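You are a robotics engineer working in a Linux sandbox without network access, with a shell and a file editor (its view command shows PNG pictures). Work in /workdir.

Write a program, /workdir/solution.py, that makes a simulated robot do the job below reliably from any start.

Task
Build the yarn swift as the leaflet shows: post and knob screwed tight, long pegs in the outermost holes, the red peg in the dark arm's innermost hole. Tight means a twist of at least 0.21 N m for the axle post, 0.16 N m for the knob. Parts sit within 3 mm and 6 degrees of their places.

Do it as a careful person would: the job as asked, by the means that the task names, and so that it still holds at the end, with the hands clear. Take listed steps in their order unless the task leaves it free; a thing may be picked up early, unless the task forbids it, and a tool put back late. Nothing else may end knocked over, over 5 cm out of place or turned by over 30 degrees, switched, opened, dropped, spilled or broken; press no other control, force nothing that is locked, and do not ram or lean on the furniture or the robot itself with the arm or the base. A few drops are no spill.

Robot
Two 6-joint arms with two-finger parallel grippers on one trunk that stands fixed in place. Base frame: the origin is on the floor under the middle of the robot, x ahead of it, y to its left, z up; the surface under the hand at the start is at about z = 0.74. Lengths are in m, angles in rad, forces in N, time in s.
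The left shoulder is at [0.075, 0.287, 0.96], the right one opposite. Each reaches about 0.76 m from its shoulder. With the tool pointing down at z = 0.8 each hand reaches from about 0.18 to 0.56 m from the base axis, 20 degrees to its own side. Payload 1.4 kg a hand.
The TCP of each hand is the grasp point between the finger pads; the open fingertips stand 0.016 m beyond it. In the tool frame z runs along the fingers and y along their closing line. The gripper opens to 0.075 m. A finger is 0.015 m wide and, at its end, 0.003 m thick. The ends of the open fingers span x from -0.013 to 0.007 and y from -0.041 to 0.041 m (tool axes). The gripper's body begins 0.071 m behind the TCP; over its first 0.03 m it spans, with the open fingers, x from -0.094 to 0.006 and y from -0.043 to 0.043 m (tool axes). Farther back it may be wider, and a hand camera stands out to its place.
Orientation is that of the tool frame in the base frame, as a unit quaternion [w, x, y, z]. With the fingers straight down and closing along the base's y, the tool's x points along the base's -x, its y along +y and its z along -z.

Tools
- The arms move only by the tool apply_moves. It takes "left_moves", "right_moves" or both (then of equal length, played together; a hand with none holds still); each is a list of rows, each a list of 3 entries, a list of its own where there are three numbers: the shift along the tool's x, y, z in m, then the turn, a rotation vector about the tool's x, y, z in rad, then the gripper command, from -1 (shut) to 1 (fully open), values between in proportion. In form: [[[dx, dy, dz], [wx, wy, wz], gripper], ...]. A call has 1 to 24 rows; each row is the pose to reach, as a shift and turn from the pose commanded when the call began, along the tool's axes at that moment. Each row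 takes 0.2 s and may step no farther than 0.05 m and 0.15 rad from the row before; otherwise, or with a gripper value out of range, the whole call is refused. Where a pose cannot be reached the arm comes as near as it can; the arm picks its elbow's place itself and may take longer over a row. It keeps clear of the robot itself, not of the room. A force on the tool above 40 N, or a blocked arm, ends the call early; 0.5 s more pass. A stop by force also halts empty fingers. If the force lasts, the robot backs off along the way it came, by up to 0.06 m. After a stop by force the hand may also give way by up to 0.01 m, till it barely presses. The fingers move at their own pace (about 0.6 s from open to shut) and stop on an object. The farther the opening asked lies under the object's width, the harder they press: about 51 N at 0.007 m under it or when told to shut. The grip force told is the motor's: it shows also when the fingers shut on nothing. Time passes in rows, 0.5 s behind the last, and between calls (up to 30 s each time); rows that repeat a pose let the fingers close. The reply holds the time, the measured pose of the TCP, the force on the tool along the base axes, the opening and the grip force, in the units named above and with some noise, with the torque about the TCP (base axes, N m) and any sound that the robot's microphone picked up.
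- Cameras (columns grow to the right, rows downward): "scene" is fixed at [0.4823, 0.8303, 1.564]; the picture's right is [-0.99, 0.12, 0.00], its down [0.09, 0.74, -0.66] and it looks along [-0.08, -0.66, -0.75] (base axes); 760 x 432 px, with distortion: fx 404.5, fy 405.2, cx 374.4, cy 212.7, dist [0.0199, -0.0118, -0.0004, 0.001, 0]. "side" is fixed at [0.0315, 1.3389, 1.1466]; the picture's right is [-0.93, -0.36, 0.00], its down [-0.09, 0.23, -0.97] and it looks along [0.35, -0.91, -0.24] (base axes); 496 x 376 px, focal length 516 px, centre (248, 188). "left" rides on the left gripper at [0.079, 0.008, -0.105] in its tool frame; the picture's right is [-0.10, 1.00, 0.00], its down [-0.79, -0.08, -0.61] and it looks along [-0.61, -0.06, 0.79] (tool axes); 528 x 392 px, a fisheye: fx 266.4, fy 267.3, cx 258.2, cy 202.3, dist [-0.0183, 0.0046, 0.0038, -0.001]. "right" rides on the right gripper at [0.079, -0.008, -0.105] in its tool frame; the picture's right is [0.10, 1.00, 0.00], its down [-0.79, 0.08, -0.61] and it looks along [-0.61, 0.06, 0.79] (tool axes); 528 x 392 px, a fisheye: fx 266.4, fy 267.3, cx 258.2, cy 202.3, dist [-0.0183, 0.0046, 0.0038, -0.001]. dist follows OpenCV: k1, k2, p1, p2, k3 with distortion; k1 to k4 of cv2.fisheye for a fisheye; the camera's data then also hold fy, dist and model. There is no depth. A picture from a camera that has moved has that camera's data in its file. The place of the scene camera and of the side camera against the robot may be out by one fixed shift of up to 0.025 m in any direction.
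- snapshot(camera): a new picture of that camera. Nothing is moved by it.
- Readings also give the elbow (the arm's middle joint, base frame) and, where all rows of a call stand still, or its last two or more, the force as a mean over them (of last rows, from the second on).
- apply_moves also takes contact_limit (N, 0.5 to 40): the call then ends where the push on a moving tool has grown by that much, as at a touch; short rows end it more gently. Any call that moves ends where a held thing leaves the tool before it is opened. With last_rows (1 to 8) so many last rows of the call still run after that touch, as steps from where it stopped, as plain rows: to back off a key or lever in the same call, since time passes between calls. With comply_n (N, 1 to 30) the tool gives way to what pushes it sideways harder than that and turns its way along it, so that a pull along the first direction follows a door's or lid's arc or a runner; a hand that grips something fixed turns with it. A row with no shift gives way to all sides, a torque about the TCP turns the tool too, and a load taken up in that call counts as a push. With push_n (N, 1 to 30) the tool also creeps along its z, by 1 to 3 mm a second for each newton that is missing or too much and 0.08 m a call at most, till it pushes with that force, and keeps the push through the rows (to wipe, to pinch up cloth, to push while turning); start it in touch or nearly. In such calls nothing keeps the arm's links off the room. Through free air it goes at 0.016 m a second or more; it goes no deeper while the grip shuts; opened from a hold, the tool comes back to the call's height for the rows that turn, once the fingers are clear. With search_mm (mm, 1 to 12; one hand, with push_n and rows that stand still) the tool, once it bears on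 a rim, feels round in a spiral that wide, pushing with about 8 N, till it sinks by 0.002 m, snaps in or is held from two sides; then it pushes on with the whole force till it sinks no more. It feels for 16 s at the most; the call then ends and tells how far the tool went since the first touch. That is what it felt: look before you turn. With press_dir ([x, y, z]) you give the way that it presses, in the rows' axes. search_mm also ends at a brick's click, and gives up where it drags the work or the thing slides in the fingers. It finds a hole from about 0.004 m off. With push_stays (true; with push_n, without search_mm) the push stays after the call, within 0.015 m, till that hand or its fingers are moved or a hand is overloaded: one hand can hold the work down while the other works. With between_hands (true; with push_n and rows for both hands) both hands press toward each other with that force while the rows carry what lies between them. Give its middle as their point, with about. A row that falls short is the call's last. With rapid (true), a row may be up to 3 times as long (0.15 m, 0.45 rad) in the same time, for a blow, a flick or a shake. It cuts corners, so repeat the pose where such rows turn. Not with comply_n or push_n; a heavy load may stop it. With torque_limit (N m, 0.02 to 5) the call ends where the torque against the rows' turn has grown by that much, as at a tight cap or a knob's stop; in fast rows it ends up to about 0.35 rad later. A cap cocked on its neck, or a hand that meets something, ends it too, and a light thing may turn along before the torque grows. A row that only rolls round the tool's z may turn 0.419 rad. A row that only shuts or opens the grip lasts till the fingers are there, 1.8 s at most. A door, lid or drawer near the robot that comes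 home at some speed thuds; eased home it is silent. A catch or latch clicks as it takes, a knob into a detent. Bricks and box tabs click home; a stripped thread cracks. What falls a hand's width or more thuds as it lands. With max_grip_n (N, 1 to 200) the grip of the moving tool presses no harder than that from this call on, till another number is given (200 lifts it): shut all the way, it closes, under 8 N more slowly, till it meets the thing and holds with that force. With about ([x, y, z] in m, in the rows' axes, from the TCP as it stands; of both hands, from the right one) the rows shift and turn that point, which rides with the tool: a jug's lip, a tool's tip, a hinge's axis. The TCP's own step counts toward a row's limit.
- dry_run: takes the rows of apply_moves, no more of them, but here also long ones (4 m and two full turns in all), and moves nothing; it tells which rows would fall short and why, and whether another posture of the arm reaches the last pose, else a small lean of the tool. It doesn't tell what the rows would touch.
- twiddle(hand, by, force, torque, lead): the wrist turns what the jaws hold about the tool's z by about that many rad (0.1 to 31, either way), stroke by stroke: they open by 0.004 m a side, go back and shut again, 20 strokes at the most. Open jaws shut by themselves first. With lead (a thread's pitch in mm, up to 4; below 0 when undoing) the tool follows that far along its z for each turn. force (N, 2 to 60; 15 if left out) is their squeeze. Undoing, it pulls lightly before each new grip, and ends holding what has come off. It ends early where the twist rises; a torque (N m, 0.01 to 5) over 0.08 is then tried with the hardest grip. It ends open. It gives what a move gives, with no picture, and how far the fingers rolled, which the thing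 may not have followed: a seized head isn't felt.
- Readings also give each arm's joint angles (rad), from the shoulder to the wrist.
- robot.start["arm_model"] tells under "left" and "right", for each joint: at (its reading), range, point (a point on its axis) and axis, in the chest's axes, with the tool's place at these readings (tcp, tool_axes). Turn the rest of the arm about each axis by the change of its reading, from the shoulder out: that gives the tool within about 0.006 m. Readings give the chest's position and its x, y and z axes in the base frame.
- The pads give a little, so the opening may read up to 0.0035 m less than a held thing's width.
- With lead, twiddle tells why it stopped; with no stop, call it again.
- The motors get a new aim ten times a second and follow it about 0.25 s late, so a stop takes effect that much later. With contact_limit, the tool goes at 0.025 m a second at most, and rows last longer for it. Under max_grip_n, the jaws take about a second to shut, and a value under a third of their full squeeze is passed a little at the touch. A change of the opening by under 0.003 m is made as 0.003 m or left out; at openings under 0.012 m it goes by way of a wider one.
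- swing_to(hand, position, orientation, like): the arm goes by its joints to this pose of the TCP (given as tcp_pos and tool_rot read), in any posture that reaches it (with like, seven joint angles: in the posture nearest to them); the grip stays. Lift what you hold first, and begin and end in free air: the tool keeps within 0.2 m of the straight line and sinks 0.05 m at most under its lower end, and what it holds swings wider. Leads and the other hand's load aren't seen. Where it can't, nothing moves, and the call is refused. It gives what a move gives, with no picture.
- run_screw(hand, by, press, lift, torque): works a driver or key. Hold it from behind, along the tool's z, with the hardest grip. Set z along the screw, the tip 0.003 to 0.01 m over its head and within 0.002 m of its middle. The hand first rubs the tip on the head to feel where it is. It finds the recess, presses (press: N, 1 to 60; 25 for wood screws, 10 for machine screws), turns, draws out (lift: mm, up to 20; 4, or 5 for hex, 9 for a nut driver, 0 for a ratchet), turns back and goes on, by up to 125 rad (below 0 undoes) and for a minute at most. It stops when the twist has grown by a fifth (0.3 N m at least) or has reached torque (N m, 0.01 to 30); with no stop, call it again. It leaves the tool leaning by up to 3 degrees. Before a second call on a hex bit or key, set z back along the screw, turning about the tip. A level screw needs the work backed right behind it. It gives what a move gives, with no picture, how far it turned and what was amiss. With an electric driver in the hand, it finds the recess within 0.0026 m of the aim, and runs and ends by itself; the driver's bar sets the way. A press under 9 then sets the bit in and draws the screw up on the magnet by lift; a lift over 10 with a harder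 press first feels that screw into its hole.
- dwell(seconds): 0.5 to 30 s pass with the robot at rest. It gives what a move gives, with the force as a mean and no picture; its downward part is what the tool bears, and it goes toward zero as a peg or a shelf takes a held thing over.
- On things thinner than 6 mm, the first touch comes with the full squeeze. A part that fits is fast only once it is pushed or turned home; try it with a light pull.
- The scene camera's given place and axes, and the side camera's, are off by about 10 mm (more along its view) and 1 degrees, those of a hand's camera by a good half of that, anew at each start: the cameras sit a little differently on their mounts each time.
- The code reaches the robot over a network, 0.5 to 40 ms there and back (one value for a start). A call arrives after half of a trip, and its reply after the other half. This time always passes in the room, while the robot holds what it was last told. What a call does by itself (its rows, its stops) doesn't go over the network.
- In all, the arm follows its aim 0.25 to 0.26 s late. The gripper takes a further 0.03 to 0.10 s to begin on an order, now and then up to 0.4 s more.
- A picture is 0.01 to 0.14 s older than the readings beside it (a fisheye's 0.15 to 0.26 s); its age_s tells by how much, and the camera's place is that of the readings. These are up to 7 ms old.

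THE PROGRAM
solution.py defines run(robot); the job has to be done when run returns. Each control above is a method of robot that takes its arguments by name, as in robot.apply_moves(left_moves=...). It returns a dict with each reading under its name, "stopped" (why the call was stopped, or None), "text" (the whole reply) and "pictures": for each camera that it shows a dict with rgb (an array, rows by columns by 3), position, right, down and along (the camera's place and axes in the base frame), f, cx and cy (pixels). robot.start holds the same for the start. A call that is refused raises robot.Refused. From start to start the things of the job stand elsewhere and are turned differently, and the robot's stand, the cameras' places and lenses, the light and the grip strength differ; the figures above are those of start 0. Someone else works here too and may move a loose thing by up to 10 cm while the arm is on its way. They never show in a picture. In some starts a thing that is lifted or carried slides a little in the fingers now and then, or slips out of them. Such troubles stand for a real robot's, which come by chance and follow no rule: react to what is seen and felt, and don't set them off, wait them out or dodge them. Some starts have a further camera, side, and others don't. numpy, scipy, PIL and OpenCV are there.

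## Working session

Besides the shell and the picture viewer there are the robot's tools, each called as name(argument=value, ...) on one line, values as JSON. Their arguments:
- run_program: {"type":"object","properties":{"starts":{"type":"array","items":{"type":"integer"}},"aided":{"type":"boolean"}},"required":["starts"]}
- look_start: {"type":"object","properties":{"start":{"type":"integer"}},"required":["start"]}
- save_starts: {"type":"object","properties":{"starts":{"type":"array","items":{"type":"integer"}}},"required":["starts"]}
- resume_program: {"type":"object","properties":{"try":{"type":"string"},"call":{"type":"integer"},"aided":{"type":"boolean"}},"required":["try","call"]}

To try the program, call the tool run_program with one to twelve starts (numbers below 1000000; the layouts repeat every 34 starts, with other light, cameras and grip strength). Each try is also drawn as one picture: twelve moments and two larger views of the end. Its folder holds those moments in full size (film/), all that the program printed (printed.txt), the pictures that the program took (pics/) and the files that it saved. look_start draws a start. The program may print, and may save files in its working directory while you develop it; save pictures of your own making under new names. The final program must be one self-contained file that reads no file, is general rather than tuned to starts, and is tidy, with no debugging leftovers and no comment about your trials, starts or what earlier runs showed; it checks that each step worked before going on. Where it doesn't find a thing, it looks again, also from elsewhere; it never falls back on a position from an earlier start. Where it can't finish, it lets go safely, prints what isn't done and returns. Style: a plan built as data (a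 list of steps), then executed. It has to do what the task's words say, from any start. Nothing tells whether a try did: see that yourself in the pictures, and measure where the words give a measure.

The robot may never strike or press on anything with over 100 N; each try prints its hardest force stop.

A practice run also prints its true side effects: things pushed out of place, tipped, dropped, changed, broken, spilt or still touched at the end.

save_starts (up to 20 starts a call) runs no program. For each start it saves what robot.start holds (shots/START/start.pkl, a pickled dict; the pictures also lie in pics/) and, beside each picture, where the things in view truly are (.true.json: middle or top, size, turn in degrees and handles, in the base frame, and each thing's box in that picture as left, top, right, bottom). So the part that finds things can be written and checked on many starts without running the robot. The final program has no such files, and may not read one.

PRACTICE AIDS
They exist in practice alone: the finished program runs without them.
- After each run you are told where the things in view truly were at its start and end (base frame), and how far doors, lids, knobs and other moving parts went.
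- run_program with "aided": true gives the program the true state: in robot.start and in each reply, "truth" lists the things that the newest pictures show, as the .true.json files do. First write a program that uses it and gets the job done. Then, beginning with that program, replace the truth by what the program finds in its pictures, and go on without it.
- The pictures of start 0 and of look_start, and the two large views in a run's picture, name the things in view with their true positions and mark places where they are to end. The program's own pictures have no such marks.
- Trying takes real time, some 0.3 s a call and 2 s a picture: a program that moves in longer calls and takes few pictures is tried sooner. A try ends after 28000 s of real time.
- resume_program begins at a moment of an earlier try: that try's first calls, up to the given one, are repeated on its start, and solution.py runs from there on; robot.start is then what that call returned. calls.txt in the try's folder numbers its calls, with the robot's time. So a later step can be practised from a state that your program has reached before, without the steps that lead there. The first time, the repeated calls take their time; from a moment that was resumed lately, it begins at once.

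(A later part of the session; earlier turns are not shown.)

```bash
cd /workdir; cat src/j_grasps.py src/l_hands.py
```

```text
# ---------------------------------------------------------------- choosing hands, grasps and regrasps

HOVER = 0.04
# Poses of a part that are all as good, how far above them it has to come in, the largest angle
# between the fingers and the part's axis that will do, and by how much the margins are eased.
Place = namedtuple("Place", "poses rise steepest leeway", defaults=(HOVER, PI, 0.0))
LEEWAY = 3 * MM
Hop = namedtuple("Hop", "arm grasp source target")
# A part is dragged by a pinch or by the shut fingertips; touch is the tool's frame in the part's.
Pull = namedtuple("Pull", "arm part touch shift pinched")
HOP_COST = 2.0
FINGERTIP = MM * np.array([1, 0, 13.5])
PAD = MM * np.array([(x, 0, z) for z in range(-24, 17) for x in range(int(0.9 * z) - 18, 8)])


def pinch(tilt, x, low, high):
    """A grasp at x whose fingertips come down to low, with the pads centred on what lies below high."""
    axes = tool_axes(0, tilt)
    pad = PAD @ axes.T
    height = low - pad[:, 2].min()
    return frame((x - pad[pad[:, 2] + height < high, 0].mean(), 0, height), axes)


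def grasps_for(shape):
    """Tool frames in the part's frame, and how much each is liked."""
    tilts = DEG * np.array([-30, -15, 0, 15, 30, 40, 46])
    if not shape.round:
        places = [x for x in (0, 0.035, -0.035, 0.06, -0.06, 0.085, -0.085, 0.11, -0.11)
                  if abs(x) < shape.length / 3]
        found = [(pinch(tilt, x, 3 * MM, shape.height), -10 * abs(x) - tilt ** 2) for x in places for tilt in tilts]
    elif shape.height < shape.width:
        found = [(pinch(tilt, 0, 1.5 * MM, shape.height), -tilt ** 2) for tilt in tilts]
    else:
        height = shape.body[1] - min(0.018, 0.4 * (shape.body[1] - shape.body[0]))
        found = [(frame(height * Z, tool_axes(0, tilt)) @ frame(-depth * Z), -0.5 * tilt ** 2 - 100 * depth)
                 for tilt in DEG * np.arange(-120, 121, 15)
                 for depth in ((6 * MM,) if shape.width > 0.02 else (3 * MM, 11 * MM))]
    if shape is KNOB:
        found += [(frame(shape.height / 2 * Z, tool_axes(0, tilt)) @ frame(MM * np.array([2, 0, -6])), -1)
                  for tilt in DEG * np.array([-90, -75, -60, -45, 60, 75, 90])]
        found += [(KNOB_OVERTURNED @ grasp, merit) for grasp, merit in found]
    if shape is POST:
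        found += [(frame(height * Z, tool_axes(0, tilt)) @ frame(MM * np.array([-3, 0, -12])), -3 - 0.2 * tilt ** 2)
                  for height, tilts in ((0.066, (-45, -75, -90, -105, -120)), (0.088, (-39, -40, -42, -45, -60, -90)))
                  for tilt in DEG * np.array(tilts)]
    frames, merits = map(np.array, zip(*found))
    return frames, merits - merits.max()


GRASPS = {shape: grasps_for(shape) for shape in SHAPES.values()}


def opening_for(shape):
    return shape.width + 0.02


def rise_over(shape, pose):
    return 0.06 if shape.height > shape.width and not on_its_side(pose) else HOVER


def stance_of(part):
    return min(part.shape.steady, key=lambda stance: abs(lean(stance.pose) - lean(part.pose)))


def as_it_lies(shape, pose, leeway=0.0):
    return Place(equivalents(shape, pose), rise_over(shape, pose), leeway=leeway)


def equivalents(shape, pose):
    """The poses in which a part looks the same from outside."""
    if not shape.round:
        return np.array([pose, pose @ HALF_TURN])
    if not on_its_side(pose):
        return pose @ frame(axes=spins(2, np.arange(24) * PI / 12))
    level = math.atan2(pose[2, 1], pose[2, 0])
    return pose @ frame(axes=spins(2, np.array([level, level + PI])))


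def ease(arm, tools, rise, leeway=0.0):
    """How easily an arm reaches tool frames from above; minus infinity where it doesn't."""
    spare = np.minimum(*(freedom(*arm.joints_for(shifted(tools, height * Z))) for height in (0, rise)))
    return np.where(spare > 0.04 * (1 - leeway / LEEWAY), 3 * np.minimum(spare, 0.3) - 0.9, -np.inf)


def rate(space, arm, shape, place, grasps):
    """Scores, by pose and grasp, for holding a part at a place."""
    tools, leeway = place.poses[:, None] @ grasps, place.leeway
    scores = np.where(-grasps[:, 2, 2] >= math.cos(place.steepest), ease(arm, tools, place.rise, leeway), -np.inf)
    lifted = balls_at(shape, shifted(place.poses[0], place.rise * Z))
    if (distance_to(lifted[:, :3], SHELF) - lifted[:, 3]).min() < 0.008 - leeway:
        scores[:] = -np.inf
    for height in (0, place.rise / 2, place.rise):
        fit = np.isfinite(scores)
        if fit.any():
            joints = arm.joints_for(shifted(tools[fit], height * Z))[0]
            clearance = space.clearance(arm, joints, opening_for(shape), grazing=0.015)
            scores[fit] += np.where(clearance > 2 * MM - leeway, 30 * np.minimum(clearance - 0.012, 0), -np.inf)
    return scores


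def balls_at(shape, poses):
    centres = apply(poses, shape.balls[:, :3])
    return np.concatenate([centres, 0 * centres[..., :1] + shape.balls[:, 3:]], -1)


def from_shoulder(points, side):
    return norm(points[..., :2] - [0.06, 0.3 * side])


def awkwardness(part):
    """How far a part lies from where the hands work well."""
    centres = apply(part.pose, part.shape.balls[:, :3])
    far = min(from_shoulder(centres.mean(0), side) for side in SIDES.values())
    return max(0, far - 0.45) + 2 * max(0, 0.22 - centres[:, 0].min())


def catches(part):
    """Where shut fingertips catch a part (behind it, in a disc's hole) and the way they pull there (zero: any)."""
    shape, pose = part.shape, part.pose
    if not shape.round:
        points, across = apply(pose, np.outer(outward(0.2 * shape.length, 2), X)), pose[:3, 1]
    elif on_its_side(pose):
        points, across = apply(pose, [np.mean(shape.body) * Z]), np.cross(Z, pose[:3, 2])
    else:
        return [(apply(pose, shape.height / 2 * Z) + shape.height / 2 * Z, 0 * Z)] * (shape.height < shape.width)
    return [((point - way * (shape.width / 2 + 0.02)) * [1, 1, 0] + (TABLE + 0.005) * Z, way)
            for point in points for way in (across, -across)]


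def pinches(part):
    """Tool frames that grip a part well enough to slide it, and how much each is liked."""
    grasps, merits = GRASPS[part.shape]
    poses = equivalents(part.shape, part.pose)
    tools, merits = (poses[:, None] @ grasps).reshape(-1, 4, 4), np.tile(merits / 4, len(poses))
    if not (part.shape.round and on_its_side(part.pose)):
        return tools, merits
    # What lies free to roll swings into line with fingers that close on it askew.
    skews = outward(17 * DEG, 2)
    return (np.array([turned(tool, apply(tool, 0.005 * Z), skew * Z) for skew in skews for tool in tools]),
            np.concatenate([merits - 2 * abs(skew) for skew in skews]))


def touches(arm, point):
    """Tool frames that set the shut fingertips on a point, and how much each is liked."""
    out = point - [0.06, 0.3 * arm.side, 0]
    tilts = DEG * np.array([-30, -15, 0, 20, 30, 36, 42, 50, 56, 62, 68])
    tilts, rolls = np.reshape(np.meshgrid(tilts, outward(PI / 4, 2)), (2, -1))
    axes = tool_axes(math.atan2(out[1], out[0]), tilts, rolls)
    return frame(point + 3 * MM * Z - axes @ FINGERTIP, axes), -tilts ** 2 - 0.1 * np.abs(rolls)


def dragged(part, point, shift, stages=4):
    """The poses through which a part goes when it is dragged by a point, or else pinched."""
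    if point is None:
        return shifted(part.pose, np.outer(np.arange(stages) + 1, shift / stages))
    poses, step, balls = [part.pose], shift / stages, part.shape.balls
    middle = np.average(balls[:, :3], 0, balls[:, 3] ** 3)
    extent = np.average(norm(balls[:, :3] - middle) + balls[:, 3], 0, balls[:, 3] ** 3)
    for stage in range(stages):
        lever = (point + stage * step - apply(poses[-1], middle)) * [1, 1, 0]
        turn = np.cross(lever, step) / (extent ** 2 + lever @ lever)
        poses.append(shifted(turned(poses[-1], point + stage * step, turn), step))
    return np.array(poses[1:])


def gap_between(poses, shape, other):
    """Distance from a shape at some poses to a part."""
    centres = apply(inv(other.pose) @ poses, shape.balls[:, :3])
    return (distance_to(centres, other.shape.bounds) - shape.balls[:, 3]).min(-1)


def free_poses(space, shape):
    """Poses in which a part can be set down on the table, clear of everything."""
    spots = GRID[56:124:7, 80:314:8].reshape(-1, 3)
    found = []
    for stance in shape.steady:
        yaws = np.arange(0, 2 * PI if shape.round else PI, PI / 8 if stance.length else 7)
        poses = (frame(spots[:, None], spins(2, yaws)) @ stance.pose).reshape(-1, 4, 4)
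        balls = balls_at(shape, poses)
        on_table = space.room.read(space.room.inland, balls).min(1) > 0.02
        found.append(poses[on_table][space.around(balls[on_table]).min(1) > 0.02])
    return np.concatenate(found)


def as_it_is_held(space, arm, part, spot):
    """The place over a spot where a part, leaning as it does now, is as low as the hand can bring it."""
    balls = np.r_[balls_at(part.shape, part.pose), arm.balls()[:-len(LINK_BALLS)]]
    height = TABLE + 0.005 + part.pose[2, 3] - (balls[:, 2] - balls[:, 3]).min()
    poses = frame((*spot, height), spins(2, np.arange(12) * PI / 6) @ part.pose[:3, :3])
    poses = poses[space.around(balls_at(part.shape, poses)).min(1) > 0.02]
    return Place(poses) if len(poses) else None


def rate_all(space, arms, shape, place):
    """Scores for all grasps of the first arm and then of the second."""
    grasps, merits = GRASPS[shape]
    return np.concatenate([rate(space, arm, shape, place, grasps).max(0) + merits / 2 for arm in arms])


def plan_hop(space, later, arms, part, source, goal, spots, direct, whims):
    """The first pick and place of the best chain of at most three that brings a part to its goal.

    The source lies in space, all other places in the later one. spots() lists places for a
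    regrasp; they are rated by reach alone until a chain leads through them. whims are added
    to the scores of the first grasp.
    """
    shape, places = part.shape, [source, goal]
    grasps, merits = GRASPS[shape]

    def rated(place):
        return rate_all(space if place is source else later, arms, shape, place)

    scores = np.array([rated(source) + whims, rated(goal)])
    if not np.isfinite(scores).any(1).all():
        return None
    chain = [0, 1]
    if not direct or (scores[0] + scores[1]).max() < -HOP_COST:
        places += spots()
        rough = [np.concatenate([ease(arm, place.poses[::1 + len(place.poses) // 8, None] @ grasps, place.rise).max(0)
                                 + merits / 2 for arm in arms]) for place in places[2:]]
        scores, checked = np.vstack([scores] + rough), {0, 1}
        while (chain := best_chain(scores, direct)) and not checked.issuperset(chain):
            for index in set(chain) - checked:
                scores[index] = rated(places[index])
                checked.add(index)
    if not chain:
        return None
    which, grasp = divmod((scores[0] + scores[chain[1]]).argmax(), len(grasps))
    arm = arms[which]
    start = source.poses[rate(space, arm, shape, source, grasps[[grasp]]).argmax()]
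    if shape.round:
        # Its spin doesn't show, so it may be taken to be the one that suits the grasp.
        part.state = part.state @ inv(part.pose) @ start
    return Hop(arm, inv(part.pose) @ start @ grasps[grasp], source, places[chain[1]])


def best_chain(scores, direct):
    """Indices of places from the start (0) to the goal (1); scores are by place and grasp."""
    first, last = (scores + scores[0]).max(1), (scores + scores[1]).max(1)
    first[:2] = last[:2] = -np.inf
    via = (first + last).argmax()
    chains = [((scores[0] + scores[1]).max(), [0, 1]), (first[via] + last[via] - HOP_COST, [0, via, 1])]
    arrive, leave = scores + first[:, None], scores + last[:, None]
    grasp = (arrive.max(0) + leave.max(0)).argmax()
    chains.append((arrive[:, grasp].max() + leave[:, grasp].max() - 2 * HOP_COST,
                   [0, arrive[:, grasp].argmax(), leave[:, grasp].argmax(), 1]))
    score, chain = max(chains[not direct:], key=by_score)
    return chain if np.isfinite(score) else None


# ---------------------------------------------------------------- picking and placing

# What the pads leave open of a gripped part's pose, in the tool's axes.
BETWEEN_PADS = spread((np.inf, 0.3, np.inf), (0.3, np.inf, 0.3))


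def firmly_held(part):
    """Whether a held part shows where it is thought to be and hasn't slid far. A peg has length to spare."""
    slid = norm((inv(part.local) - part.grasp)[:3, 3])
    return not part.in_doubt and (slid < 0.008 or part.name in IN_HOLDER)


class Hands(Eyes):
    """Takes parts up and sets them down."""

    def reach_for(self, arm, part, grasp, rise):
        """Brings the open fingers down around a part, looking on the way."""
        spots, descent = part.shape.balls[:, :3], Descent(self, arm)
        planned = apply(part.pose, spots)

        def tool(height):
            if part.root.state is None or norm(apply(part.pose, spots) - planned).max() > 0.012:
                raise Trouble(f"the {part.name} has moved")
            return shifted(part.pose @ grasp, height * Z)

        self.rest(self.world.other(arm))
        part.grasp, self.openings[arm] = grasp, opening_for(part.shape)
        self.go(arm, tool(rise))
        self.look(arm)
        descent.through_air(tool(0.02))
        self.look(arm)
        descent.through_air(tool(0.005))
        descent.to(tool(0), pace=0.001)

    def close_on(self, arm, part):
        self.shut_hand(arm)
        if not self.grips(arm, part):
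            self.world.forget(part)
            raise Trouble(f"the fingers missed the {part.name}")

    def grip(self, part, hop):
        world, arm = self.world, hop.arm
        self.reach_for(arm, part, hop.grasp, hop.source.rise)
        self.close_on(arm, part)
        world.attach(part, arm)
        world.loosen(part, spread((1, 3, 1), (2, 1, 2)))
        world.pin(part, inv(hop.grasp), BETWEEN_PADS)

    def pick(self, part, hop):
        self.grip(part, hop)
        self.slide(hop.arm, shifted(self.aimed(hop.arm), hop.source.rise * Z), pace=0.006)
        self.look(hop.arm)

    def let_go(self, arm, part, parent, rise):
        """Opens the fingers and lifts them off."""
        self.world.attach(part, parent)
        self.open_hand(arm)
        self.lift(arm, rise)

    def ratings(self, arm, part, place):
        """Scores for the poses of a place, with the part held as it is."""
        return rate(self.space(), arm, part.shape, place._replace(leeway=LEEWAY), inv(part.local)[None])[:, 0]

    def best_pose(self, arm, part, place):
        scores = self.ratings(arm, part, place)
        if not np.isfinite(scores).any():
            raise Trouble(f"the {part.name} can't be brought there as it is held")
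        return place.poses[scores.argmax()]

    def put_down(self, arm, part, place):
        pose, descent = self.best_pose(arm, part, place), Descent(self, arm)
        self.rest(self.world.other(arm))
        self.go(arm, shifted(pose, place.rise * Z) @ inv(part.local))
        self.look(arm)
        descent.through_air(shifted(pose, 0.012 * Z) @ inv(part.local))
        descent.to(shifted(pose, -0.004 * Z) @ inv(part.local))
        self.let_go(arm, part, None, rise_over(part.shape, pose))
        self.world.loosen(part, spread(2, 3))
        lay(self.world, part, stance_of(part))
        self.look(arm)

    def access(self, part, space=None, leeway=0.0):
        """The score of the best grasp on a part where it lies."""
        place = as_it_lies(part.shape, part.pose, leeway)
        return rate_all(space or self.space(part), self.arms, part.shape, place).max()

    def best_pull(self, root, point, shift):
        """The best way to drag a part by a point, or else by a pinch; None if there is none."""
        crowded, free = self.space(root), self.space(*self.family(root))
        gap, options = opening_for(root.shape) if point is None else 0, []
        for arm in self.arms:
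            tools, scores = pinches(root) if point is None else touches(arm, point)
            for space, share in ((crowded, 0), (free, 0.5), (free, 1)):
                moved = shifted(tools, share * shift)
                scores = scores + ease(arm, moved, HOVER) / 2
                if (fit := np.isfinite(scores)).any():
                    clearance = space.clearance(arm, arm.joints_for(moved[fit])[0], gap, grazing=0.015)
                    scores[fit] += np.where(clearance > MM, 80 * np.minimum(clearance, 0.01), -np.inf)
            touch = inv(root.pose) @ tools[scores.argmax()]
            options.append((scores.max(), Pull(arm, root, touch, shift, point is None)))
        score, pull = max(options, key=by_score)
        return pull if np.isfinite(score) else None

    def plan_pull(self, root, part, length):
        """A way to drag a part, or another one, so that the part is easier to get at."""
        free = self.space(*self.family(root))

        def worth(pose):
            with self.world.supposing(root, pose):
                return max(self.access(part), -4) - 20 * awkwardness(part)

        def room_left(poses):
            balls = balls_at(root.shape, poses)
            return min(free.around(balls).min(), self.room.read(self.room.inland, balls.mean(-2)).min() - 0.025)

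        enough, now, options = min(0.008, room_left(root.pose) - MM), worth(root.pose), []
        shifts = np.concatenate([size * spins(2, np.arange(12) * PI / 6)[..., 0] for size in (length / 2, length)])
        for point, way in [(None, 0 * Z)] + catches(root):
            for shift in shifts[unit(shifts) @ way >= 0.8 * norm(way)]:
                poses = dragged(root, point, shift)
                if room_left(poses) > enough and (value := worth(poses[-1])) > now + 0.2:
                    options.append((value + 2 * (point is None) - 5 * norm(shift), point, shift))
        options.sort(key=lambda option: -option[0])
        return next(filter(None, (self.best_pull(root, point, shift) for _, point, shift in options)), None)

    def drag(self, pull):
        """Slides a part along the table, and looks where it has got to."""
        arm, root, descent = pull.arm, pull.part, Descent(self, pull.arm)
        self.note("drag", root.name, arm.name, pull.touch[:3, 3], lean(root.pose @ pull.touch), pull.shift, pull.pinched)
        self.rest(self.world.other(arm))
        self.openings[arm] = opening_for(root.shape) if pull.pinched else 0.004
        self.go(arm, shifted(root.pose @ pull.touch, HOVER * Z))
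        self.look(arm)
        if root.state is None:
            raise Trouble(f"the {root.name} has moved")
        tool = root.pose @ pull.touch
        descent.through_air(shifted(tool, 0.02 * Z))
        tool, by_hole = nudge(tool, -descent.lag), root.shape.round and not on_its_side(root.pose)
        force = 0 if pull.pinched else 7 if by_hole else 1
        if not pull.pinched:
            self.shut_hand(arm)
        self.slide(arm, tool, arm.bearing_down(tool, force), pace=0.003)
        self.shut_hand(arm)
        self.note("down", offset(root.pose @ pull.touch, arm.pose), self.reading(arm, "contact_force"), arm.gap)
        self.trace(arm, arm.bearing_down(shifted(tool, strung(0 * Z, pull.shift, 0.004)[1:]), force))
        self.note("dragged", offset(root.pose @ pull.touch, arm.pose), self.reading(arm, "contact_force"))
        self.open_hand(arm)
        self.lift(arm, HOVER, pace=0.006)
        if pull.pinched and not on_its_side(root.pose):
            root.state = shifted(root.pose, pull.shift)
            self.world.loosen(root, NUDGED)
            self.look(arm)
        else:
            self.world.forget(root)
        self.locate(root)
        self.note("now", root.pose[:3, 3] - root.last_seen[:3, 3])

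    def recover(self):
        """After a trouble: opens the hands that carry nothing and raises both."""
        for arm in self.arms:
            part = self.world.held_by(arm)
            if part and not self.grips(arm, part):
                self.world.forget(part)
            with suppress(Trouble):
                self.resync(arm)
                if not self.world.held_by(arm):
                    self.open_hand(arm)
                if arm.pose[2, 3] < 0.97:
                    heights = np.arange(14) * 0.005
                    spare = freedom(*arm.joints_for(shifted(arm.pose, np.outer(heights, Z))))
                    self.lift(arm, heights[spare >= min(0, spare[0])].max(), pace=0.006)
                    self.find_missing([self.look(arm)])
```

```bash
cd /workdir; cat src/e_world.py | sed -n 1,200p; grep -n "has_fallen\|shape is\|SHAPES\[" src/*.py | cut -c1-170
```

```text
# ---------------------------------------------------------------- what is believed to be where

def spread(shift, turn):
    """Six standard deviations from those of the shift in mm and the turn in degrees."""
    return np.r_[np.broadcast_to(shift, 3) * MM, np.broadcast_to(turn, 3) * DEG]


ANYWHERE = spread(30, 20)
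ON_TABLE = spread((np.inf, np.inf, 0.1), (0.05, 0.05, np.inf))
# What may befall a part between two pictures.
CREEP = spread(0.5, 0.6)
SLIP = spread((5, 0.5, 5), (1, 8, 1))
JOSTLED = spread((1, 1, 0), (0, 0, 0.7))
NUDGED = spread((5, 5, 0), (0, 0, 4))
ROTOR_BUMPED = spread(0, (0.2, 0.2, 3))
# What all edges of a part in one picture may be off by together.
PICTURE_BIAS = np.diag(spread(0.15, 0.06) ** 2)


class Arm:
    """An arm's readings, and the errors that lie between them and its true pose."""
    # Rows: stand (shift, turn); then by joint: zero, give under torque, backlash, passing slack.
    USUAL = np.array([spread(0, (0, -0.75, 0)), np.zeros(6), DEG * np.array([0, 0.06, 0.05, 0.4, 0.7, 0]),
                      DEG * np.array([-0.11, -0.03, -0.03, 0, 0, 0]), np.zeros(6)])
    DOUBT = np.array([spread(10, 0.35), spread(6, 2.8), DEG * np.array([0, 0.03, 0.04, 0.3, 0.4, 0]),
                      spread(0.8, 0.04), spread(1.2, 0.13)])

    def __init__(self, name):
        self.name, self.side = name, SIDES[name]
        self.parent, self.state = None, self.USUAL
        self.joints, self.drift = None, np.zeros(6)
        self.gap, self.table_tone, self.camera = FULL_GAP, None, None

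    def correct(self, step):
        self.state = self.state + step.reshape(5, 6)

    def stand(self):
        pivot = frame((0.06, 0.3 * self.side, 0.9))
        return nudge(pivot, self.state[0]) @ inv(pivot)

    def true_joints(self, joints):
        _, zero, give, backlash, slack = self.state
        return joints + zero + give * gravity_torques(self.side, joints) + backlash * self.drift + slack

    def tool_at(self, joints):
        return self.stand() @ forward(self.side, self.true_joints(joints))[0]

    def joints_for(self, tools):
        """Joint readings that put the true tool at these frames, and the stretch it takes."""
        joints, stretch = backward(self.side, inv(self.stand()) @ tools)
        return 2 * joints - self.true_joints(joints), stretch

    def bearing_down(self, tools, force):
        """The poses to aim at so that the soft joints press straight down at these frames."""
        joints = self.joints_for(tools)[0]
        frames, points, ways = forward(self.side, joints)
        torques = (ways * np.cross(frames[..., None, :3, 3] - points, -force * Z)).sum(-1)
        return self.tool_at(joints + torques / JOINT_STIFFNESS)

    def give_under(self, force):
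        """How far a force shifts the tool beyond what the joints' readings tell."""
        slopes = joint_jacobian(self.side, self.joints)[:3]
        return slopes @ (self.USUAL[2] * (force @ slopes))

    @property
    def pose(self):
        return self.tool_at(self.joints)

    def jacobian(self, size):
        by_joint = joint_jacobian(self.side, self.true_joints(self.joints))
        matrix = np.zeros((6, size))
        matrix[:, self.span] = np.hstack([
            carry((0.06, 0.3 * self.side, 0.9), self.pose[:3, 3]), by_joint,
            by_joint * gravity_torques(self.side, self.joints), by_joint * self.drift, by_joint])
        return matrix

    def balls(self, joints=None, gap=None):
        """Balls that fill the hand and then the links, for one posture or many."""
        joints = self.joints if joints is None else joints
        tools, points, _ = forward(self.side, self.true_joints(joints))
        hand = hand_balls(self.gap if gap is None else gap)
        centres = np.concatenate([apply(tools, hand[:, :3]), along_links(points, LINK_BALLS)], -2)
        radii = np.r_[hand[:, 3], [radius for _, _, radius in LINK_BALLS]]
        return np.concatenate([apply(self.stand(), centres), 0 * centres[..., :1] + radii[:, None]], -1)


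class Body:
    """A part or a camera. Its state is its pose in its parent: an arm, a part or the room."""

    def __init__(self, name, shape=None, parent=None, local=None):
        self.name, self.shape, self.parent, self.state = name, shape, parent, local
        self.last_seen, self.grasp = frame((0.45, 0, TABLE)), None
        self.in_doubt = self.has_fallen = False

    @property
    def local(self):
        return self.state

    @property
    def pose(self):
        if self.state is None:
            raise Trouble(f"the {self.name} has moved")
        return self.parent.pose @ self.state if self.parent else self.state

    @property
    def root(self):
        return self.parent.root if isinstance(self.parent, Body) and self.parent.shape else self

    @property
    def mover(self):
        """The part with which this one moves: its root, or the dark arm that turns on the post."""
        return self if self.root is self or self.shape is DARK_ARM else self.parent.mover

    def rides_on(self, other):
        return self is other or self.root is not self and self.parent.rides_on(other)

    def correct(self, step):
        if self.state is not None:
            self.state = nudge(self.state, step)

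    def jacobian(self, size):
        matrix = np.zeros((6, size))
        matrix[:, self.span] = np.eye(6)
        if self.parent is None:
            return matrix
        outer = self.parent.pose
        return both(outer) @ matrix + carry(outer[:3, 3], apply(outer, self.state[:3, 3])) @ self.parent.jacobian(size)


class World:
    """A Kalman filter over both arms, their cameras and all parts."""

    def __init__(self, shapes):
        self.arms = {name: Arm(name) for name in SIDES}
        self.parts = {name: Body(name, shape) for name, shape in shapes.items()}
        self.members, self.cov, self.random = [], np.zeros((0, 0)), np.random.default_rng(0)
        for arm in self.arms.values():
            arm.camera = Body("camera", parent=arm, local=MOUNTS[arm.side])
            self.enrol(arm, Arm.DOUBT.ravel())
            self.enrol(arm.camera, spread((4, 4, 5.5), 0.4))
        for part in self.parts.values():
            self.enrol(part, ANYWHERE)

    def enrol(self, member, doubt):
        member.span = slice(len(self.cov), len(self.cov) + len(doubt))
        self.members.append(member)
        self.cov = linalg.block_diag(self.cov, np.diag(doubt ** 2))

    def known(self):
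        return [part for part in self.parts.values() if part.root.state is not None]

    def other(self, arm):
        return next(other for other in self.arms.values() if other is not arm)

    def held_by(self, arm):
        return next((part for part in self.parts.values() if part.parent is arm), None)

    def remember(self):
        return self.cov.copy(), [(member.parent, member.state) for member in self.members]

    def recall(self, memory):
        self.cov = memory[0].copy()
        for member, (parent, state) in zip(self.members, memory[1]):
            member.parent, member.state = parent, state

    @contextmanager
    def supposing(self, part, local):
        """For planning: the belief with a part at another pose in its parent."""
        state, part.state = part.state, local
        yield
        part.state = state

    def correct(self, step):
        for member in self.members:
            member.correct(step[member.span])

    def move_arm(self, arm, joints):
        """Takes new joint readings; the slack seen at the old ones fades with the way gone."""
        change = joints - (joints if arm.joints is None else arm.joints)
        arm.joints, arm.drift = joints, np.clip(arm.drift + change / 0.003, -1, 1)
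        kept = np.exp(-np.abs(change) / 0.15 - norm(change) / 1.5 - 0.01)
        slack = np.arange(arm.span.stop - 6, arm.span.stop)
        arm.state = arm.state * np.r_[np.ones((4, 6)), [kept]]
        self.cov[slack] *= kept[:, None]
        self.cov[:, slack] *= kept
        self.cov[slack, slack] += Arm.DOUBT[4] ** 2 * (1 - kept ** 2)

    def revisit(self, view):
        """Takes an arm back, in thought, to where a picture was taken."""
        if view.arm.joints is not view.joints:
            self.move_arm(view.arm, view.joints)
            view.arm.drift = view.drift
        view.camera = view.arm.camera.pose

    def forget(self, part):
        if part.root.state is not None:
            part.last_seen = part.pose
            part.has_fallen |= part.parent is not None
src/d_view.py:112:        kept = sample(self.clear, pixels[None], 0)[0] > (-1 if shape is self.fingers else 0.9)
src/e_world.py:95:        self.in_doubt = self.has_fallen = False
src/e_world.py:114:        return self if self.root is self or self.shape is DARK_ARM else self.parent.mover
src/e_world.py:200:            part.has_fallen |= part.parent is not None
src/f_find.py:115:        shape = SHAPES[name]
src/f_find.py:157:        return mean > 0.58 and length.max() > 12 and coloured > 0.45 and (part.shape is not KNOB or merit > 3), merit
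src/f_find.py:213:            results.append((merit, fits and part.shape is shape, world.remember()))
src/f_find.py:225:        return KNOB.stances[:1] if part.shape is KNOB and not part.has_fallen else part.shape.stances
src/j_grasps.py:40:    if shape is KNOB:
src/j_grasps.py:44:    if shape is POST:
src/k_site.py:34:    return [other for other in order[:order.index(name)] if not SHAPES[other].round]
src/k_site.py:39:    shape, gap = SHAPES[name], np.inf
src/k_site.py:42:        column = SHAPES[other].bounds + [0, 0, 0, 0, 0, 1, 0]
src/k_site.py:55:    feet, rotor = (np.concatenate([balls_at(SHAPES[name], sites @ in_swift(name)) for name in names], 1)
src/m_fitting.py:25:    turns_freely = part.shape.round or part.shape is DARK_ARM
src/m_fitting.py:215:            if part.shape is KNOB:
src/n_builder.py:26:        space.things += [(SHAPES[name], self.site @ in_swift(name))
src/n_builder.py:222:            if part.shape is not KNOB or not part.has_fallen:
```

```bash
cd /workdir; cat src/h_rig.py; cat x.py
```

```text
# ---------------------------------------------------------------- talking to the robot

ROWS_PER_CALL = 24


class Rig:
    """Moves the arms in terms of their true poses and keeps the belief up with the readings."""

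    def __init__(self, robot):
        self.robot, self.world, self.room = robot, World(SHAPES), Room()
        self.arms, self.parts = list(self.world.arms.values()), self.world.parts
        self.aims, self.openings, self.shut = {}, dict.fromkeys(self.arms, FULL_GAP), set()
        self.take(robot.start)
        for arm in self.arms:
            self.resync(arm)

    def take(self, reply):
        self.reply = reply
        for arm in self.arms:
            joints = np.delete(self.reading(arm, "joint angles"), 2)
            # The position of the TCP is read more finely than the joints are.
            slopes = joint_jacobian(arm.side, joints)[:3]
            miss = self.reading(arm, "tcp_pos") - forward(arm.side, joints)[0][:3, 3]
            joints += slopes.T @ np.linalg.solve(slopes @ slopes.T + 0.04 * np.eye(3), miss)
            self.world.move_arm(arm, joints)
            arm.gap = float(self.reading(arm, "finger_gap"))

    def reading(self, arm, name):
        return np.array(self.reply[f"{arm.name}_{name}"])

    def call(self, control, **arguments):
        try:
            self.take(getattr(self.robot, control)(**arguments))
        except self.robot.Refused as refusal:
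            raise Trouble(f"{control} was refused: {refusal}") from refusal
        return self.reply

    def picture(self, arm):
        picture = self.robot.snapshot(camera=arm.name)["pictures"][arm.name]
        return View(picture, arm, self.world.other(arm))

    def resync(self, arm):
        self.aims[arm] = forward(arm.side, arm.joints)[0]

    def send(self, arm, aims, **options):
        """Plays frames, given as the tool is read, as rows. Tells whether all were played."""
        for first in range(0, len(aims), ROWS_PER_CALL):
            batch = aims[first:first + ROWS_PER_CALL]
            steps = inv(self.aims[arm]) @ batch
            grip = -1 if arm in self.shut else 2 * self.openings[arm] / FULL_GAP - 1
            rows = [[step[:3, 3].tolist(), rotvec(step).tolist(), grip] for step in steps]
            reply = self.call("apply_moves", **{f"{arm.name}_moves": rows}, **options)
            self.aims[arm] = batch[-1]
            if reply["stopped"] or "out of reach" in reply["text"] or "leant on" in reply["text"]:
                self.resync(arm)
                return False
        return True

    def follow(self, arm, path, speed=1.0):
        """Goes along postures, easing in and out."""
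        tools = forward(arm.side, path)[0]
        steps = inv(tools[:-1]) @ tools[1:]
        rows = np.r_[0, np.cumsum(np.maximum(norm(steps[:, :3, 3]) / 0.04, norm(rotvec(steps)) / 0.12) + 1e-9)]
        count = math.ceil(rows[-1] / speed) + 2
        pace = np.minimum(np.minimum(np.arange(count) + 1, np.arange(count)[::-1] + 1), 3).cumsum()
        places = np.r_[pace, pace[-1]] / pace[-1] * rows[-1]
        joints = np.stack([np.interp(places, rows, column) for column in path.T], -1)
        if not self.send(arm, forward(arm.side, joints)[0]):
            raise Trouble(f"the {arm.name} arm was stopped on its way")
        lag = offset(self.aims[arm], forward(arm.side, arm.joints)[0])
        if norm(lag[:3]) > 0.012 or norm(lag[3:]) > 2.5 * DEG:
            self.resync(arm)

    def obstacles(self, *without):
        return [part for part in self.world.known() if part.root.parent is None and part not in without]

    def go_to(self, arm, joints):
        """Takes a free path to a posture."""
        load = self.world.held_by(arm)
        space = Space(self.room, self.obstacles(), [(arm, arm.joints) for arm in self.arms])
        gap = arm.gap if arm in self.shut else self.openings[arm]
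        path = find_path(space, arm, joints, gap, load, self.world.random)
        self.follow(arm, path, 0.4 if load else 1.0)

    def go(self, arm, tool):
        self.go_to(arm, np.clip(arm.joints_for(tool)[0], LOWEST + 0.01, HIGHEST - 0.01))

    def aimed(self, arm):
        """The true pose that the present command stands for."""
        return arm.tool_at(backward(arm.side, self.aims[arm])[0])

    def trace(self, arm, tools, **options):
        """Plays true poses as rows."""
        return self.send(arm, forward(arm.side, arm.joints_for(np.asarray(tools))[0])[0], **options)

    def slide(self, arm, *tools, pace=0.012):
        """Goes in straight lines from pose to pose."""
        rows = [self.aimed(arm)]
        for tool in tools:
            start, twist = rows[-1], offset(rows[-1], tool)
            count = math.ceil(max(norm(twist[:3]) / pace, norm(twist[3:]) / 0.08, 1))
            rows += [nudge(start, twist * share) for share in np.linspace(0, 1, count + 1)[1:]] + [tool]
        if not self.trace(arm, rows[1:]):
            raise Trouble(f"the {arm.name} arm was stopped on its way")

    def shut_hand(self, arm):
        self.shut.add(arm)
        self.send(arm, np.array([self.aims[arm]] * 3))

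    def open_hand(self, arm, opening=None):
        self.shut.discard(arm)
        self.openings[arm] = opening or self.openings[arm]
        self.send(arm, np.array([self.aims[arm]] * 3))

    def grips(self, arm, part):
        width = part.shape.width_at(part.grasp)
        return abs(arm.gap - width + 0.001) < min(0.005, 0.6 * width)

    def lift(self, arm, height, pace=0.012):
        self.slide(arm, shifted(arm.pose, height * Z), pace=pace)


class Descent:
    """Lowers a hand step by step, learning how far it comes to rest from its command."""

    def __init__(self, rig, arm):
        self.rig, self.arm, self.lag, self.steps = rig, arm, np.zeros(6), 0

    def to(self, tool, lift=0.0, pace=0.002):
        """Comes down on a pose, after first rising over it if a lift is given."""
        aim = nudge(tool, -self.lag)
        self.rig.slide(self.arm, *[shifted(aim, lift * Z)] * (lift > 0), aim, pace=pace)
        return offset(tool, self.arm.pose)

    def learn(self, miss):
        self.steps += 1
        self.lag += np.clip(miss, -spread(10, 2), spread(10, 2)) / min(self.steps, 3)

    def through_air(self, tool, pace=0.004):
        self.learn(self.to(tool, pace=pace))
from dev import *
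import traceback,builtins
def print(*a,flush=True): builtins.print(*a,file=open('notes.txt','a'),flush=True)
DR=np.random.default_rng()
class Job(Builder):
    def note(s,*w): print(f'[{s.robot.n}]',*[mmdeg(x) if isinstance(x,np.ndarray) and x.shape==(6,) else round(float(x),3) if isinstance(x,float) else x for x in w],flush=True)
    def look(s,arm):
        v=super().look(arm); cv2.imwrite(f'k{s.robot.n:04d}.jpg',draw(s.world,v,2))
        held=s.world.held_by(arm); tr=s.robot.log[-1][2].get('truth')
        if held: s.note('  held',held.name,offset(getattr(s,'was',{}).get(held.name,held.local),held.local),s.world.support(v,[held]).get(held)and np.round(s.world.support(v,[held])[held],2)); s.was={held.name:held.local}
        else: s.was={}
        return v
    def follow_up(s,v,root):
        s.note('ASTRAY',root.name,np.round(list(s.world.support(v,[root]).values()),2),np.round(coverage(v,root,BLUE),2),root.pose[:3,3]); super().follow_up(v,root); s.note('   ->',None if root.state is None else root.pose[:3,3])
    def send(s,arm,aims,**o):
        ok=super().send(arm,aims,**o)
        if not ok and not o: s.note('STOP',s.reply['stopped'],[l for l in s.reply['text'].split('\n') if not l.startswith(('left_','right_','chest','time'))])
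        return ok
    chance=0; dropped=()
    def follow(s,arm,path,speed=1.0):
        load=s.world.held_by(arm)
        if load and load.name not in s.dropped and len(path)>12:
            s.dropped=(*s.dropped,load.name)
            if DR.random()<s.chance:
                s.cut=int(DR.integers(3,14))
                with suppress(Trouble): super().follow(arm,path,speed)
                s.resync(arm); s.note('TESTDROP',load.name,load.pose[:3,3],lean(load.pose)/DEG); s.shut_hand(arm); raise Trouble('drop '+load.name)
        super().follow(arm,path,speed)
    cut=0
    def call(s,c,**k):
        if s.cut:
            (h,rows),=k.items(); n=min(s.cut,len(rows)-3); s.cut=0
            super().call(c,**{h:rows[:n]+[[a,b,.6] for a,b,_ in rows[n:n+3]]}); raise Trouble('cut')
        return super().call(c,**k)
    def mark(s,name): save(s,name+'.pkl'); print('MARK',name,'call',s.robot.n,flush=True)
def resume(robot,f,n):
    L=Log(robot); j=load(Job,'/workdir/runs/'+f+'.pkl',L); L.n=n; j.take(robot.start); return L,j
def go(robot,src=None,n=0,first=0,last=99,chance=0,prep=None):
    Job.chance=chance
    t0=time.time(); L,j=resume(robot,src,n) if src else (L:=Log(robot),Job(L)); tr=[]
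    if prep: prep(j)
    try:
        for i,step in list(enumerate(PLAN))[first:last]:
            for k in range(ATTEMPTS):
                j.setbacks=k
                try: getattr(j,step.action)(*step.arguments); break
                except Trouble as e: print(f'[{L.n}] TROUBLE',step.text,':',e,flush=True); tr.append(f'{L.n} {e}')
                except Exception as e: print(f'[{L.n}] CRASH',traceback.format_exc()); tr.append(f'{L.n} CRASH {e}')
                try:
                    j.recover()
                    if k%3==1: j.reconsider()
                except Trouble as e: print(f'[{L.n}] TROUBLE in recover',e)
                except Exception as e: print(f'[{L.n}] CRASH',traceback.format_exc()); tr.append(f'{L.n} CRASH {e}')
            else: print('GAVE UP',step.text); tr.append('GAVE UP'); carry_out(j,PLAN[-1]); break
            j.mark(f's{i+1}')
    finally: L.save(); builtins.print(f'END calls {L.n} real {time.time()-t0:.0f}s cpu {time.process_time():.0f}s',[t[:44] for t in tr[:5]],len(tr),tr[-1:]==['GAVE UP'])
```

```bash
cd /workdir; sed -n 200,330p src/e_world.py; sed -n 1,175p src/g_space.py
```

```text
            part.has_fallen |= part.parent is not None
        part.parent = part.state = None

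    def put(self, part, parent, local, doubt):
        """Forgets what was known of a part and starts from a new guess."""
        part.parent, part.state = parent, local
        self.cov[part.span] = self.cov[:, part.span] = 0
        self.loosen(part, doubt)

    def loosen(self, part, doubt):
        self.cov[part.span, part.span] += np.diag(doubt ** 2)

    def attach(self, part, parent):
        """Lets a part ride on another parent from where it is now."""
        size, pose = len(self.cov), part.pose
        change, rows = np.eye(size), part.jacobian(size)
        if parent is not None:
            rows = both(parent.pose).T @ (rows - carry(parent.pose[:3, 3], pose[:3, 3]) @ parent.jacobian(size))
            pose = inv(parent.pose) @ pose
        change[part.span] = rows
        part.parent, part.state, self.cov = parent, pose, change @ self.cov @ change.T

    def pin(self, part, local, doubt):
        """Takes it as measured that a part has this pose in its parent, where doubt is finite."""
        used = np.isfinite(doubt)
        index = np.arange(part.span.start, part.span.stop)[used]
        gain = self.cov[:, index] @ np.linalg.inv(self.cov[np.ix_(index, index)] + np.diag(doubt[used] ** 2))
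        self.correct(gain @ offset(part.local, local)[used])
        self.cov = self.cov - gain @ self.cov[index]

    def against(self, part, other):
        """Jacobian of a part's twist against another member, in the room's axes."""
        size = len(self.cov)
        return part.jacobian(size) - carry(other.pose[:3, 3], part.pose[:3, 3]) @ other.jacobian(size)

    def matches(self, view, targets, limit):
        screens = [([SHELF + [0, 0, 0, 0.015, 0.015, 0, 0]], frame())]
        screens += [(part.shape.solids, inv(part.pose)) for part in self.known()]
        found = {}
        for target in targets:
            link = self.against(target, view.arm.camera)
            shape, hiding = (view.fingers, []) if target is view.arm else (target.shape, screens)
            match = view.match(shape, target.pose, hiding, link @ self.cov @ link.T, limit)
            if match:
                found[target] = match, link
        return found

    def rough_fit(self, view, found):
        """Searches at random for the best step in those ways in which the doubt spans pixels."""
        links = np.vstack([link for _, link in found.values()])
        values, vectors = np.linalg.eigh(links @ self.cov @ links.T)
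        steps = self.cov @ links.T @ vectors[:, values > 1e-10] / np.sqrt(values[values > 1e-10])
        effects = [match.rows @ link @ steps / math.sqrt(len(match.rows)) for match, link in found.values()]
        _, sizes, ways = np.linalg.svd(np.vstack(effects), full_matrices=False)
        steps = steps @ ways[sizes > min(1.0, sizes[0] / 2)][:10].T
        mean, scatter = np.zeros(steps.shape[1]), 1.5 * np.eye(steps.shape[1])
        for blur in (6, 4, 3, 2):
            draws = self.random.multivariate_normal(mean, scatter, 1200)
            scores = sum(view.contrast(match, draws @ (link @ steps).T, blur) for match, link in found.values())
            best = draws[np.argsort(0.25 * (draws ** 2).sum(1) - scores)[:25]]
            mean, scatter = best[:10].mean(0), np.cov(best.T) + 0.02 * scatter
        return steps @ mean

    def fit(self, view, targets):
        """Corrects the belief by the targets' edges, searching ever closer to them."""
        total, limit, final = np.zeros(len(self.cov)), 7.0, None
        found = self.matches(view, targets, 10.0)
        if any(np.median(match.reach) > 7 for match, _ in found.values()):
            total = self.rough_fit(view, found)
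            self.correct(total)
        while found := self.matches(view, targets, limit):
            links = np.vstack([link for _, link in found.values()])
            shared, start = self.cov @ links.T, total
            for _ in range(3):
                terms = [self.weigh(match, link @ (total - start)) for match, link in found.values()]
                weight = linalg.block_diag(*[term[0] for term in terms])
                blend = np.linalg.inv(np.eye(len(links)) + weight @ links @ shared)
                total = shared @ blend @ (np.concatenate([term[1] for term in terms]) + weight @ links @ total)
            self.correct(total - start)
            final = shared @ blend @ weight @ shared.T
            if limit <= 2:
                break
            limit = max(2.0, 0.7 * max(match.reach.max() for match, _ in found.values()))
        if final is not None:
            self.cov = self.cov - (final + final.T) / 2
        view.camera = view.arm.camera.pose

    @staticmethod
    def weigh(match, twist):
        """Information in a match about the twist, and its pull, with outliers toned down."""
        misses = match.shifts - match.rows @ twist
        scale = np.maximum(0.8, match.reach / 2.5)
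        weights = match.weights * (match.strength > 0) / (1 + (misses / scale) ** 2) ** 2 / scale ** 2
        information = match.rows.T @ (match.rows * weights[:, None])
        soften = np.linalg.inv(np.eye(6) + information @ PICTURE_BIAS)
        return soften @ information, soften @ match.rows.T @ (weights * misses)

    def support(self, view, targets):
        """For the targets in view: the share of their outline that is there, and its length."""
        shares = {}
        for target, (match, _) in self.matches(view, targets, 2.0).items():
            hit = (match.strength > 0) & (np.abs(match.shifts) < 1.2)
            ways = unit(match.rows[:, :3]) * np.sqrt(match.weights * match.outline)[:, None]
            weakest = linalg.eigvalsh(ways[hit].T @ ways[hit] + 1.5 * np.eye(3), ways.T @ ways + 1.5 * np.eye(3))[0]
            length = (ways ** 2).sum()
            shares[target] = min((ways[hit] ** 2).sum() / (length + 1e-9), 1.3 * weakest), length
        return shares


# ---------------------------------------------------------------- free space and paths

FINGERS = 2 * len(FINGER_BALLS)
TRANSIT_MARGIN = 0.025
# How far the leaflet leans back, at least, for its height.
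LEAFLET_SLOPE = 0.4
# The robot keeps its hands, as it reads them, this far from its shelf.
SHELF_GUARD = 0.016
# How far the hand goes for a radian of each joint, roughly.
JOINT_REACH = np.array([0.5, 0.5, 0.4, 0.25, 0.25, 0.2])


class Room:
    """Where the table's top was seen. What lies beyond it counts as wall or leaflet."""

    def __init__(self):
        self.table = np.zeros(GRID.shape[:2], bool)
        self.map_edges()

    def add(self, view):
        blue, = from_above(view, 0, view.likeness(BLUE))
        self.table |= ndimage.binary_opening(blue > 0.5, iterations=2)

    def map_edges(self, parts=()):
        table = self.table.copy()
        for part in parts:
            for solid in part.shape.solids:
                table |= distance_to(apply(inv(part.pose), GRID + 0.008 * Z), solid) < 0.012
        table = ndimage.binary_fill_holes(ndimage.binary_closing(table, iterations=4))
        x, y = GRID[..., 0], GRID[..., 1]
        near = (x < 0.5) & (y > -0.38) & (y < 0.58) | (x < 0.32) & (y > -0.42) & (y < 0.7)
        hull = cv2.convexHull(cv2.findNonZero(np.uint8(table | near)))
        self.inland, self.to_leaflet, self.to_wall = (
            CELL * ndimage.distance_transform_edt(area)
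            for area in (table, table | near, cv2.fillPoly(np.uint8(0 * near), [hull], 1)))

    def may_be_table(self, point):
        under_shelf = distance_to(point * (1, 1, 0) + SHELF[2] * Z, SHELF) < -0.02
        return not under_shelf and (not self.table.any() or self.read(self.to_leaflet, point) > 0)

    def around(self, points):
        foot = points - LEAFLET_SLOPE * np.clip(points[..., 2:] - TABLE, 0, 0.3) * X
        return np.minimum(self.read(self.to_wall, points), self.read(self.to_leaflet, foot))

    @staticmethod
    def read(distances, points):
        cells = ((points[..., :2] - GRID[0, 0, :2]) / CELL).round().astype(int)
        cells = np.clip(cells, 0, np.subtract(distances.shape, 1))
        return distances[cells[..., 0], cells[..., 1]]


class Space:
    """All that an arm and its load have to keep clear of."""

    def __init__(self, room, parts, postures=()):
        self.room, self.things = room, [(part.shape, part.pose) for part in parts]
        self.arm_balls = {arm.side: arm.balls(joints) for arm, joints in postures}

    def around(self, balls, enough=0.06):
        """Distance of each ball from the parts, the robot's trunk and the room."""
        centres, radii = balls[..., :3], balls[..., 3]
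        distance = np.min([distance_to(centres, SHELF), distance_to(centres, MAST), self.room.around(centres)], 0)
        for shape, pose in self.things:
            local = apply(inv(pose), centres)
            near = distance_to(local, shape.bounds) < np.minimum(distance, radii + enough)
            for solid in shape.solids if near.any() else ():
                distance[near] = np.minimum(distance[near], distance_to(local[near], solid))
        return np.minimum(distance - radii, enough)

    def clearance(self, arm, joints, gap=None, load=None, grazing=0.0):
        """Least distance to anything, for each posture. The fingers may graze the table."""
        balls = arm.balls(joints, gap)
        moving, own, hand = balls[:, :-4], balls[:, -4:], balls[:, :-len(LINK_BALLS)]
        if load:
            held = apply(arm.tool_at(joints) @ load.local, load.shape.balls[:, :3])
            held = np.concatenate([held, 0 * held[..., :1] + load.shape.balls[:, 3:]], -1)
            moving, hand = np.concatenate([moving, held], 1), np.concatenate([hand, held], 1)
        height = moving[..., 2] - moving[..., 3] - TABLE
        height[:, :FINGERS] += grazing * (height[:, :FINGERS] > -1.5 * MM)
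        around = self.around(moving)
        around[:, :FINGERS] += grazing / 10
        least = [np.minimum(around, height).min(1), apart(hand, own)]
        as_read = apply(forward(arm.side, joints)[0], hand_balls(arm.gap if gap is None else gap)[:, :3])
        least.append((distance_to(as_read, SHELF) - balls[:, :as_read.shape[1], 3]).min(1) - SHELF_GUARD)
        least.append(apart(moving, self.arm_balls[-arm.side][None]) - 0.025)
        return np.min(least, 0)


def apart(balls, others):
    here, there = balls[..., :3], others[..., :3]
    squares = (here ** 2).sum(2)[..., None] + (there ** 2).sum(2)[:, None] - 2 * here @ there.swapaxes(1, 2)
    return (np.sqrt(np.abs(squares)) - balls[:, :, None, 3] - others[:, None, :, 3]).min((1, 2))


def freedom(joints, stretch):
    """The angle that is left to the nearest joint limit or to an elbow too straight to feel with."""
    limits = np.minimum(joints - LOWEST, HIGHEST - joints).min(-1)
    elbow = (np.arccos(np.clip(stretch, -1, 1)) - 0.2) / 2.5
    return np.minimum(np.minimum(limits, elbow), 2.5 - joints[..., 2])


def through(postures, spacing=0.012):
    legs = [np.linspace(a, b, 2 + int(norm((b - a) * JOINT_REACH) / spacing))[1:]
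            for a, b in zip(postures, postures[1:])]
    return np.concatenate([postures[:1]] + legs)


def find_path(space, arm, goal, gap, load, random):
    """Postures from the present one to the goal: straight, over the top, or by a detour."""
    ends = np.array([arm.joints, goal])
    at_ends = space.clearance(arm, ends, gap, load) - 2 * MM

    def raised(heights):
        joints = arm.joints_for(shifted(arm.tool_at(ends), np.outer(heights, Z)))[0]
        return np.clip(joints, LOWEST + [0.03, 0.03, 0.5, 0.03, 0.03, 0.03], HIGHEST - 0.03)

    def detour(scatter):
        tops = raised(random.uniform(0, 0.16, 2))
        middle = tops[0] + random.uniform(0, 1, 6) * (tops[1] - tops[0])
        middle += random.normal(0, scatter, 6) * [1, 0.7, 0.7, 0.3, 0.2, 2]
        return np.array([ends[0], tops[0], np.clip(middle, LOWEST + 0.03, HIGHEST - 0.03), tops[1], ends[1]])

    def routes():
        yield ends
        for height in (0.03, 0.06, 0.1, 0.14):
            yield np.insert(ends, 1, raised([height, height]), 0)
        yield from sorted(map(detour, np.linspace(0.1, 0.6, 500)),
                          key=lambda route: norm(np.diff(route, axis=0) * JOINT_REACH).sum())

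    best = (-np.inf, None)
    for route in routes():
        path = through(route)
        gone = np.r_[0, np.cumsum(norm(np.diff(path, axis=0) * JOINT_REACH))]
        margin = np.minimum(at_ends[0] + 0.15 * gone, at_ends[1] + 0.15 * (gone[-1] - gone))
        margin = np.minimum(margin, TRANSIT_MARGIN)
        spare = (space.clearance(arm, path[::3], gap, load) - margin[::3]).min()
        if spare > best[0] and path[:, 2].max() < max(2.5, ends[:, 2].max() + 0.01):
            clearance = space.clearance(arm, path, gap, load)
            spare = (clearance - margin).min()
            if spare >= 0:
                return path
            if spare > best[0] and clearance.min() > min(0.008, at_ends.min()):
                best = spare, path
    if best[1] is None:
        raise Trouble(f"no free way for the {arm.name} arm")
    return best[1]
```

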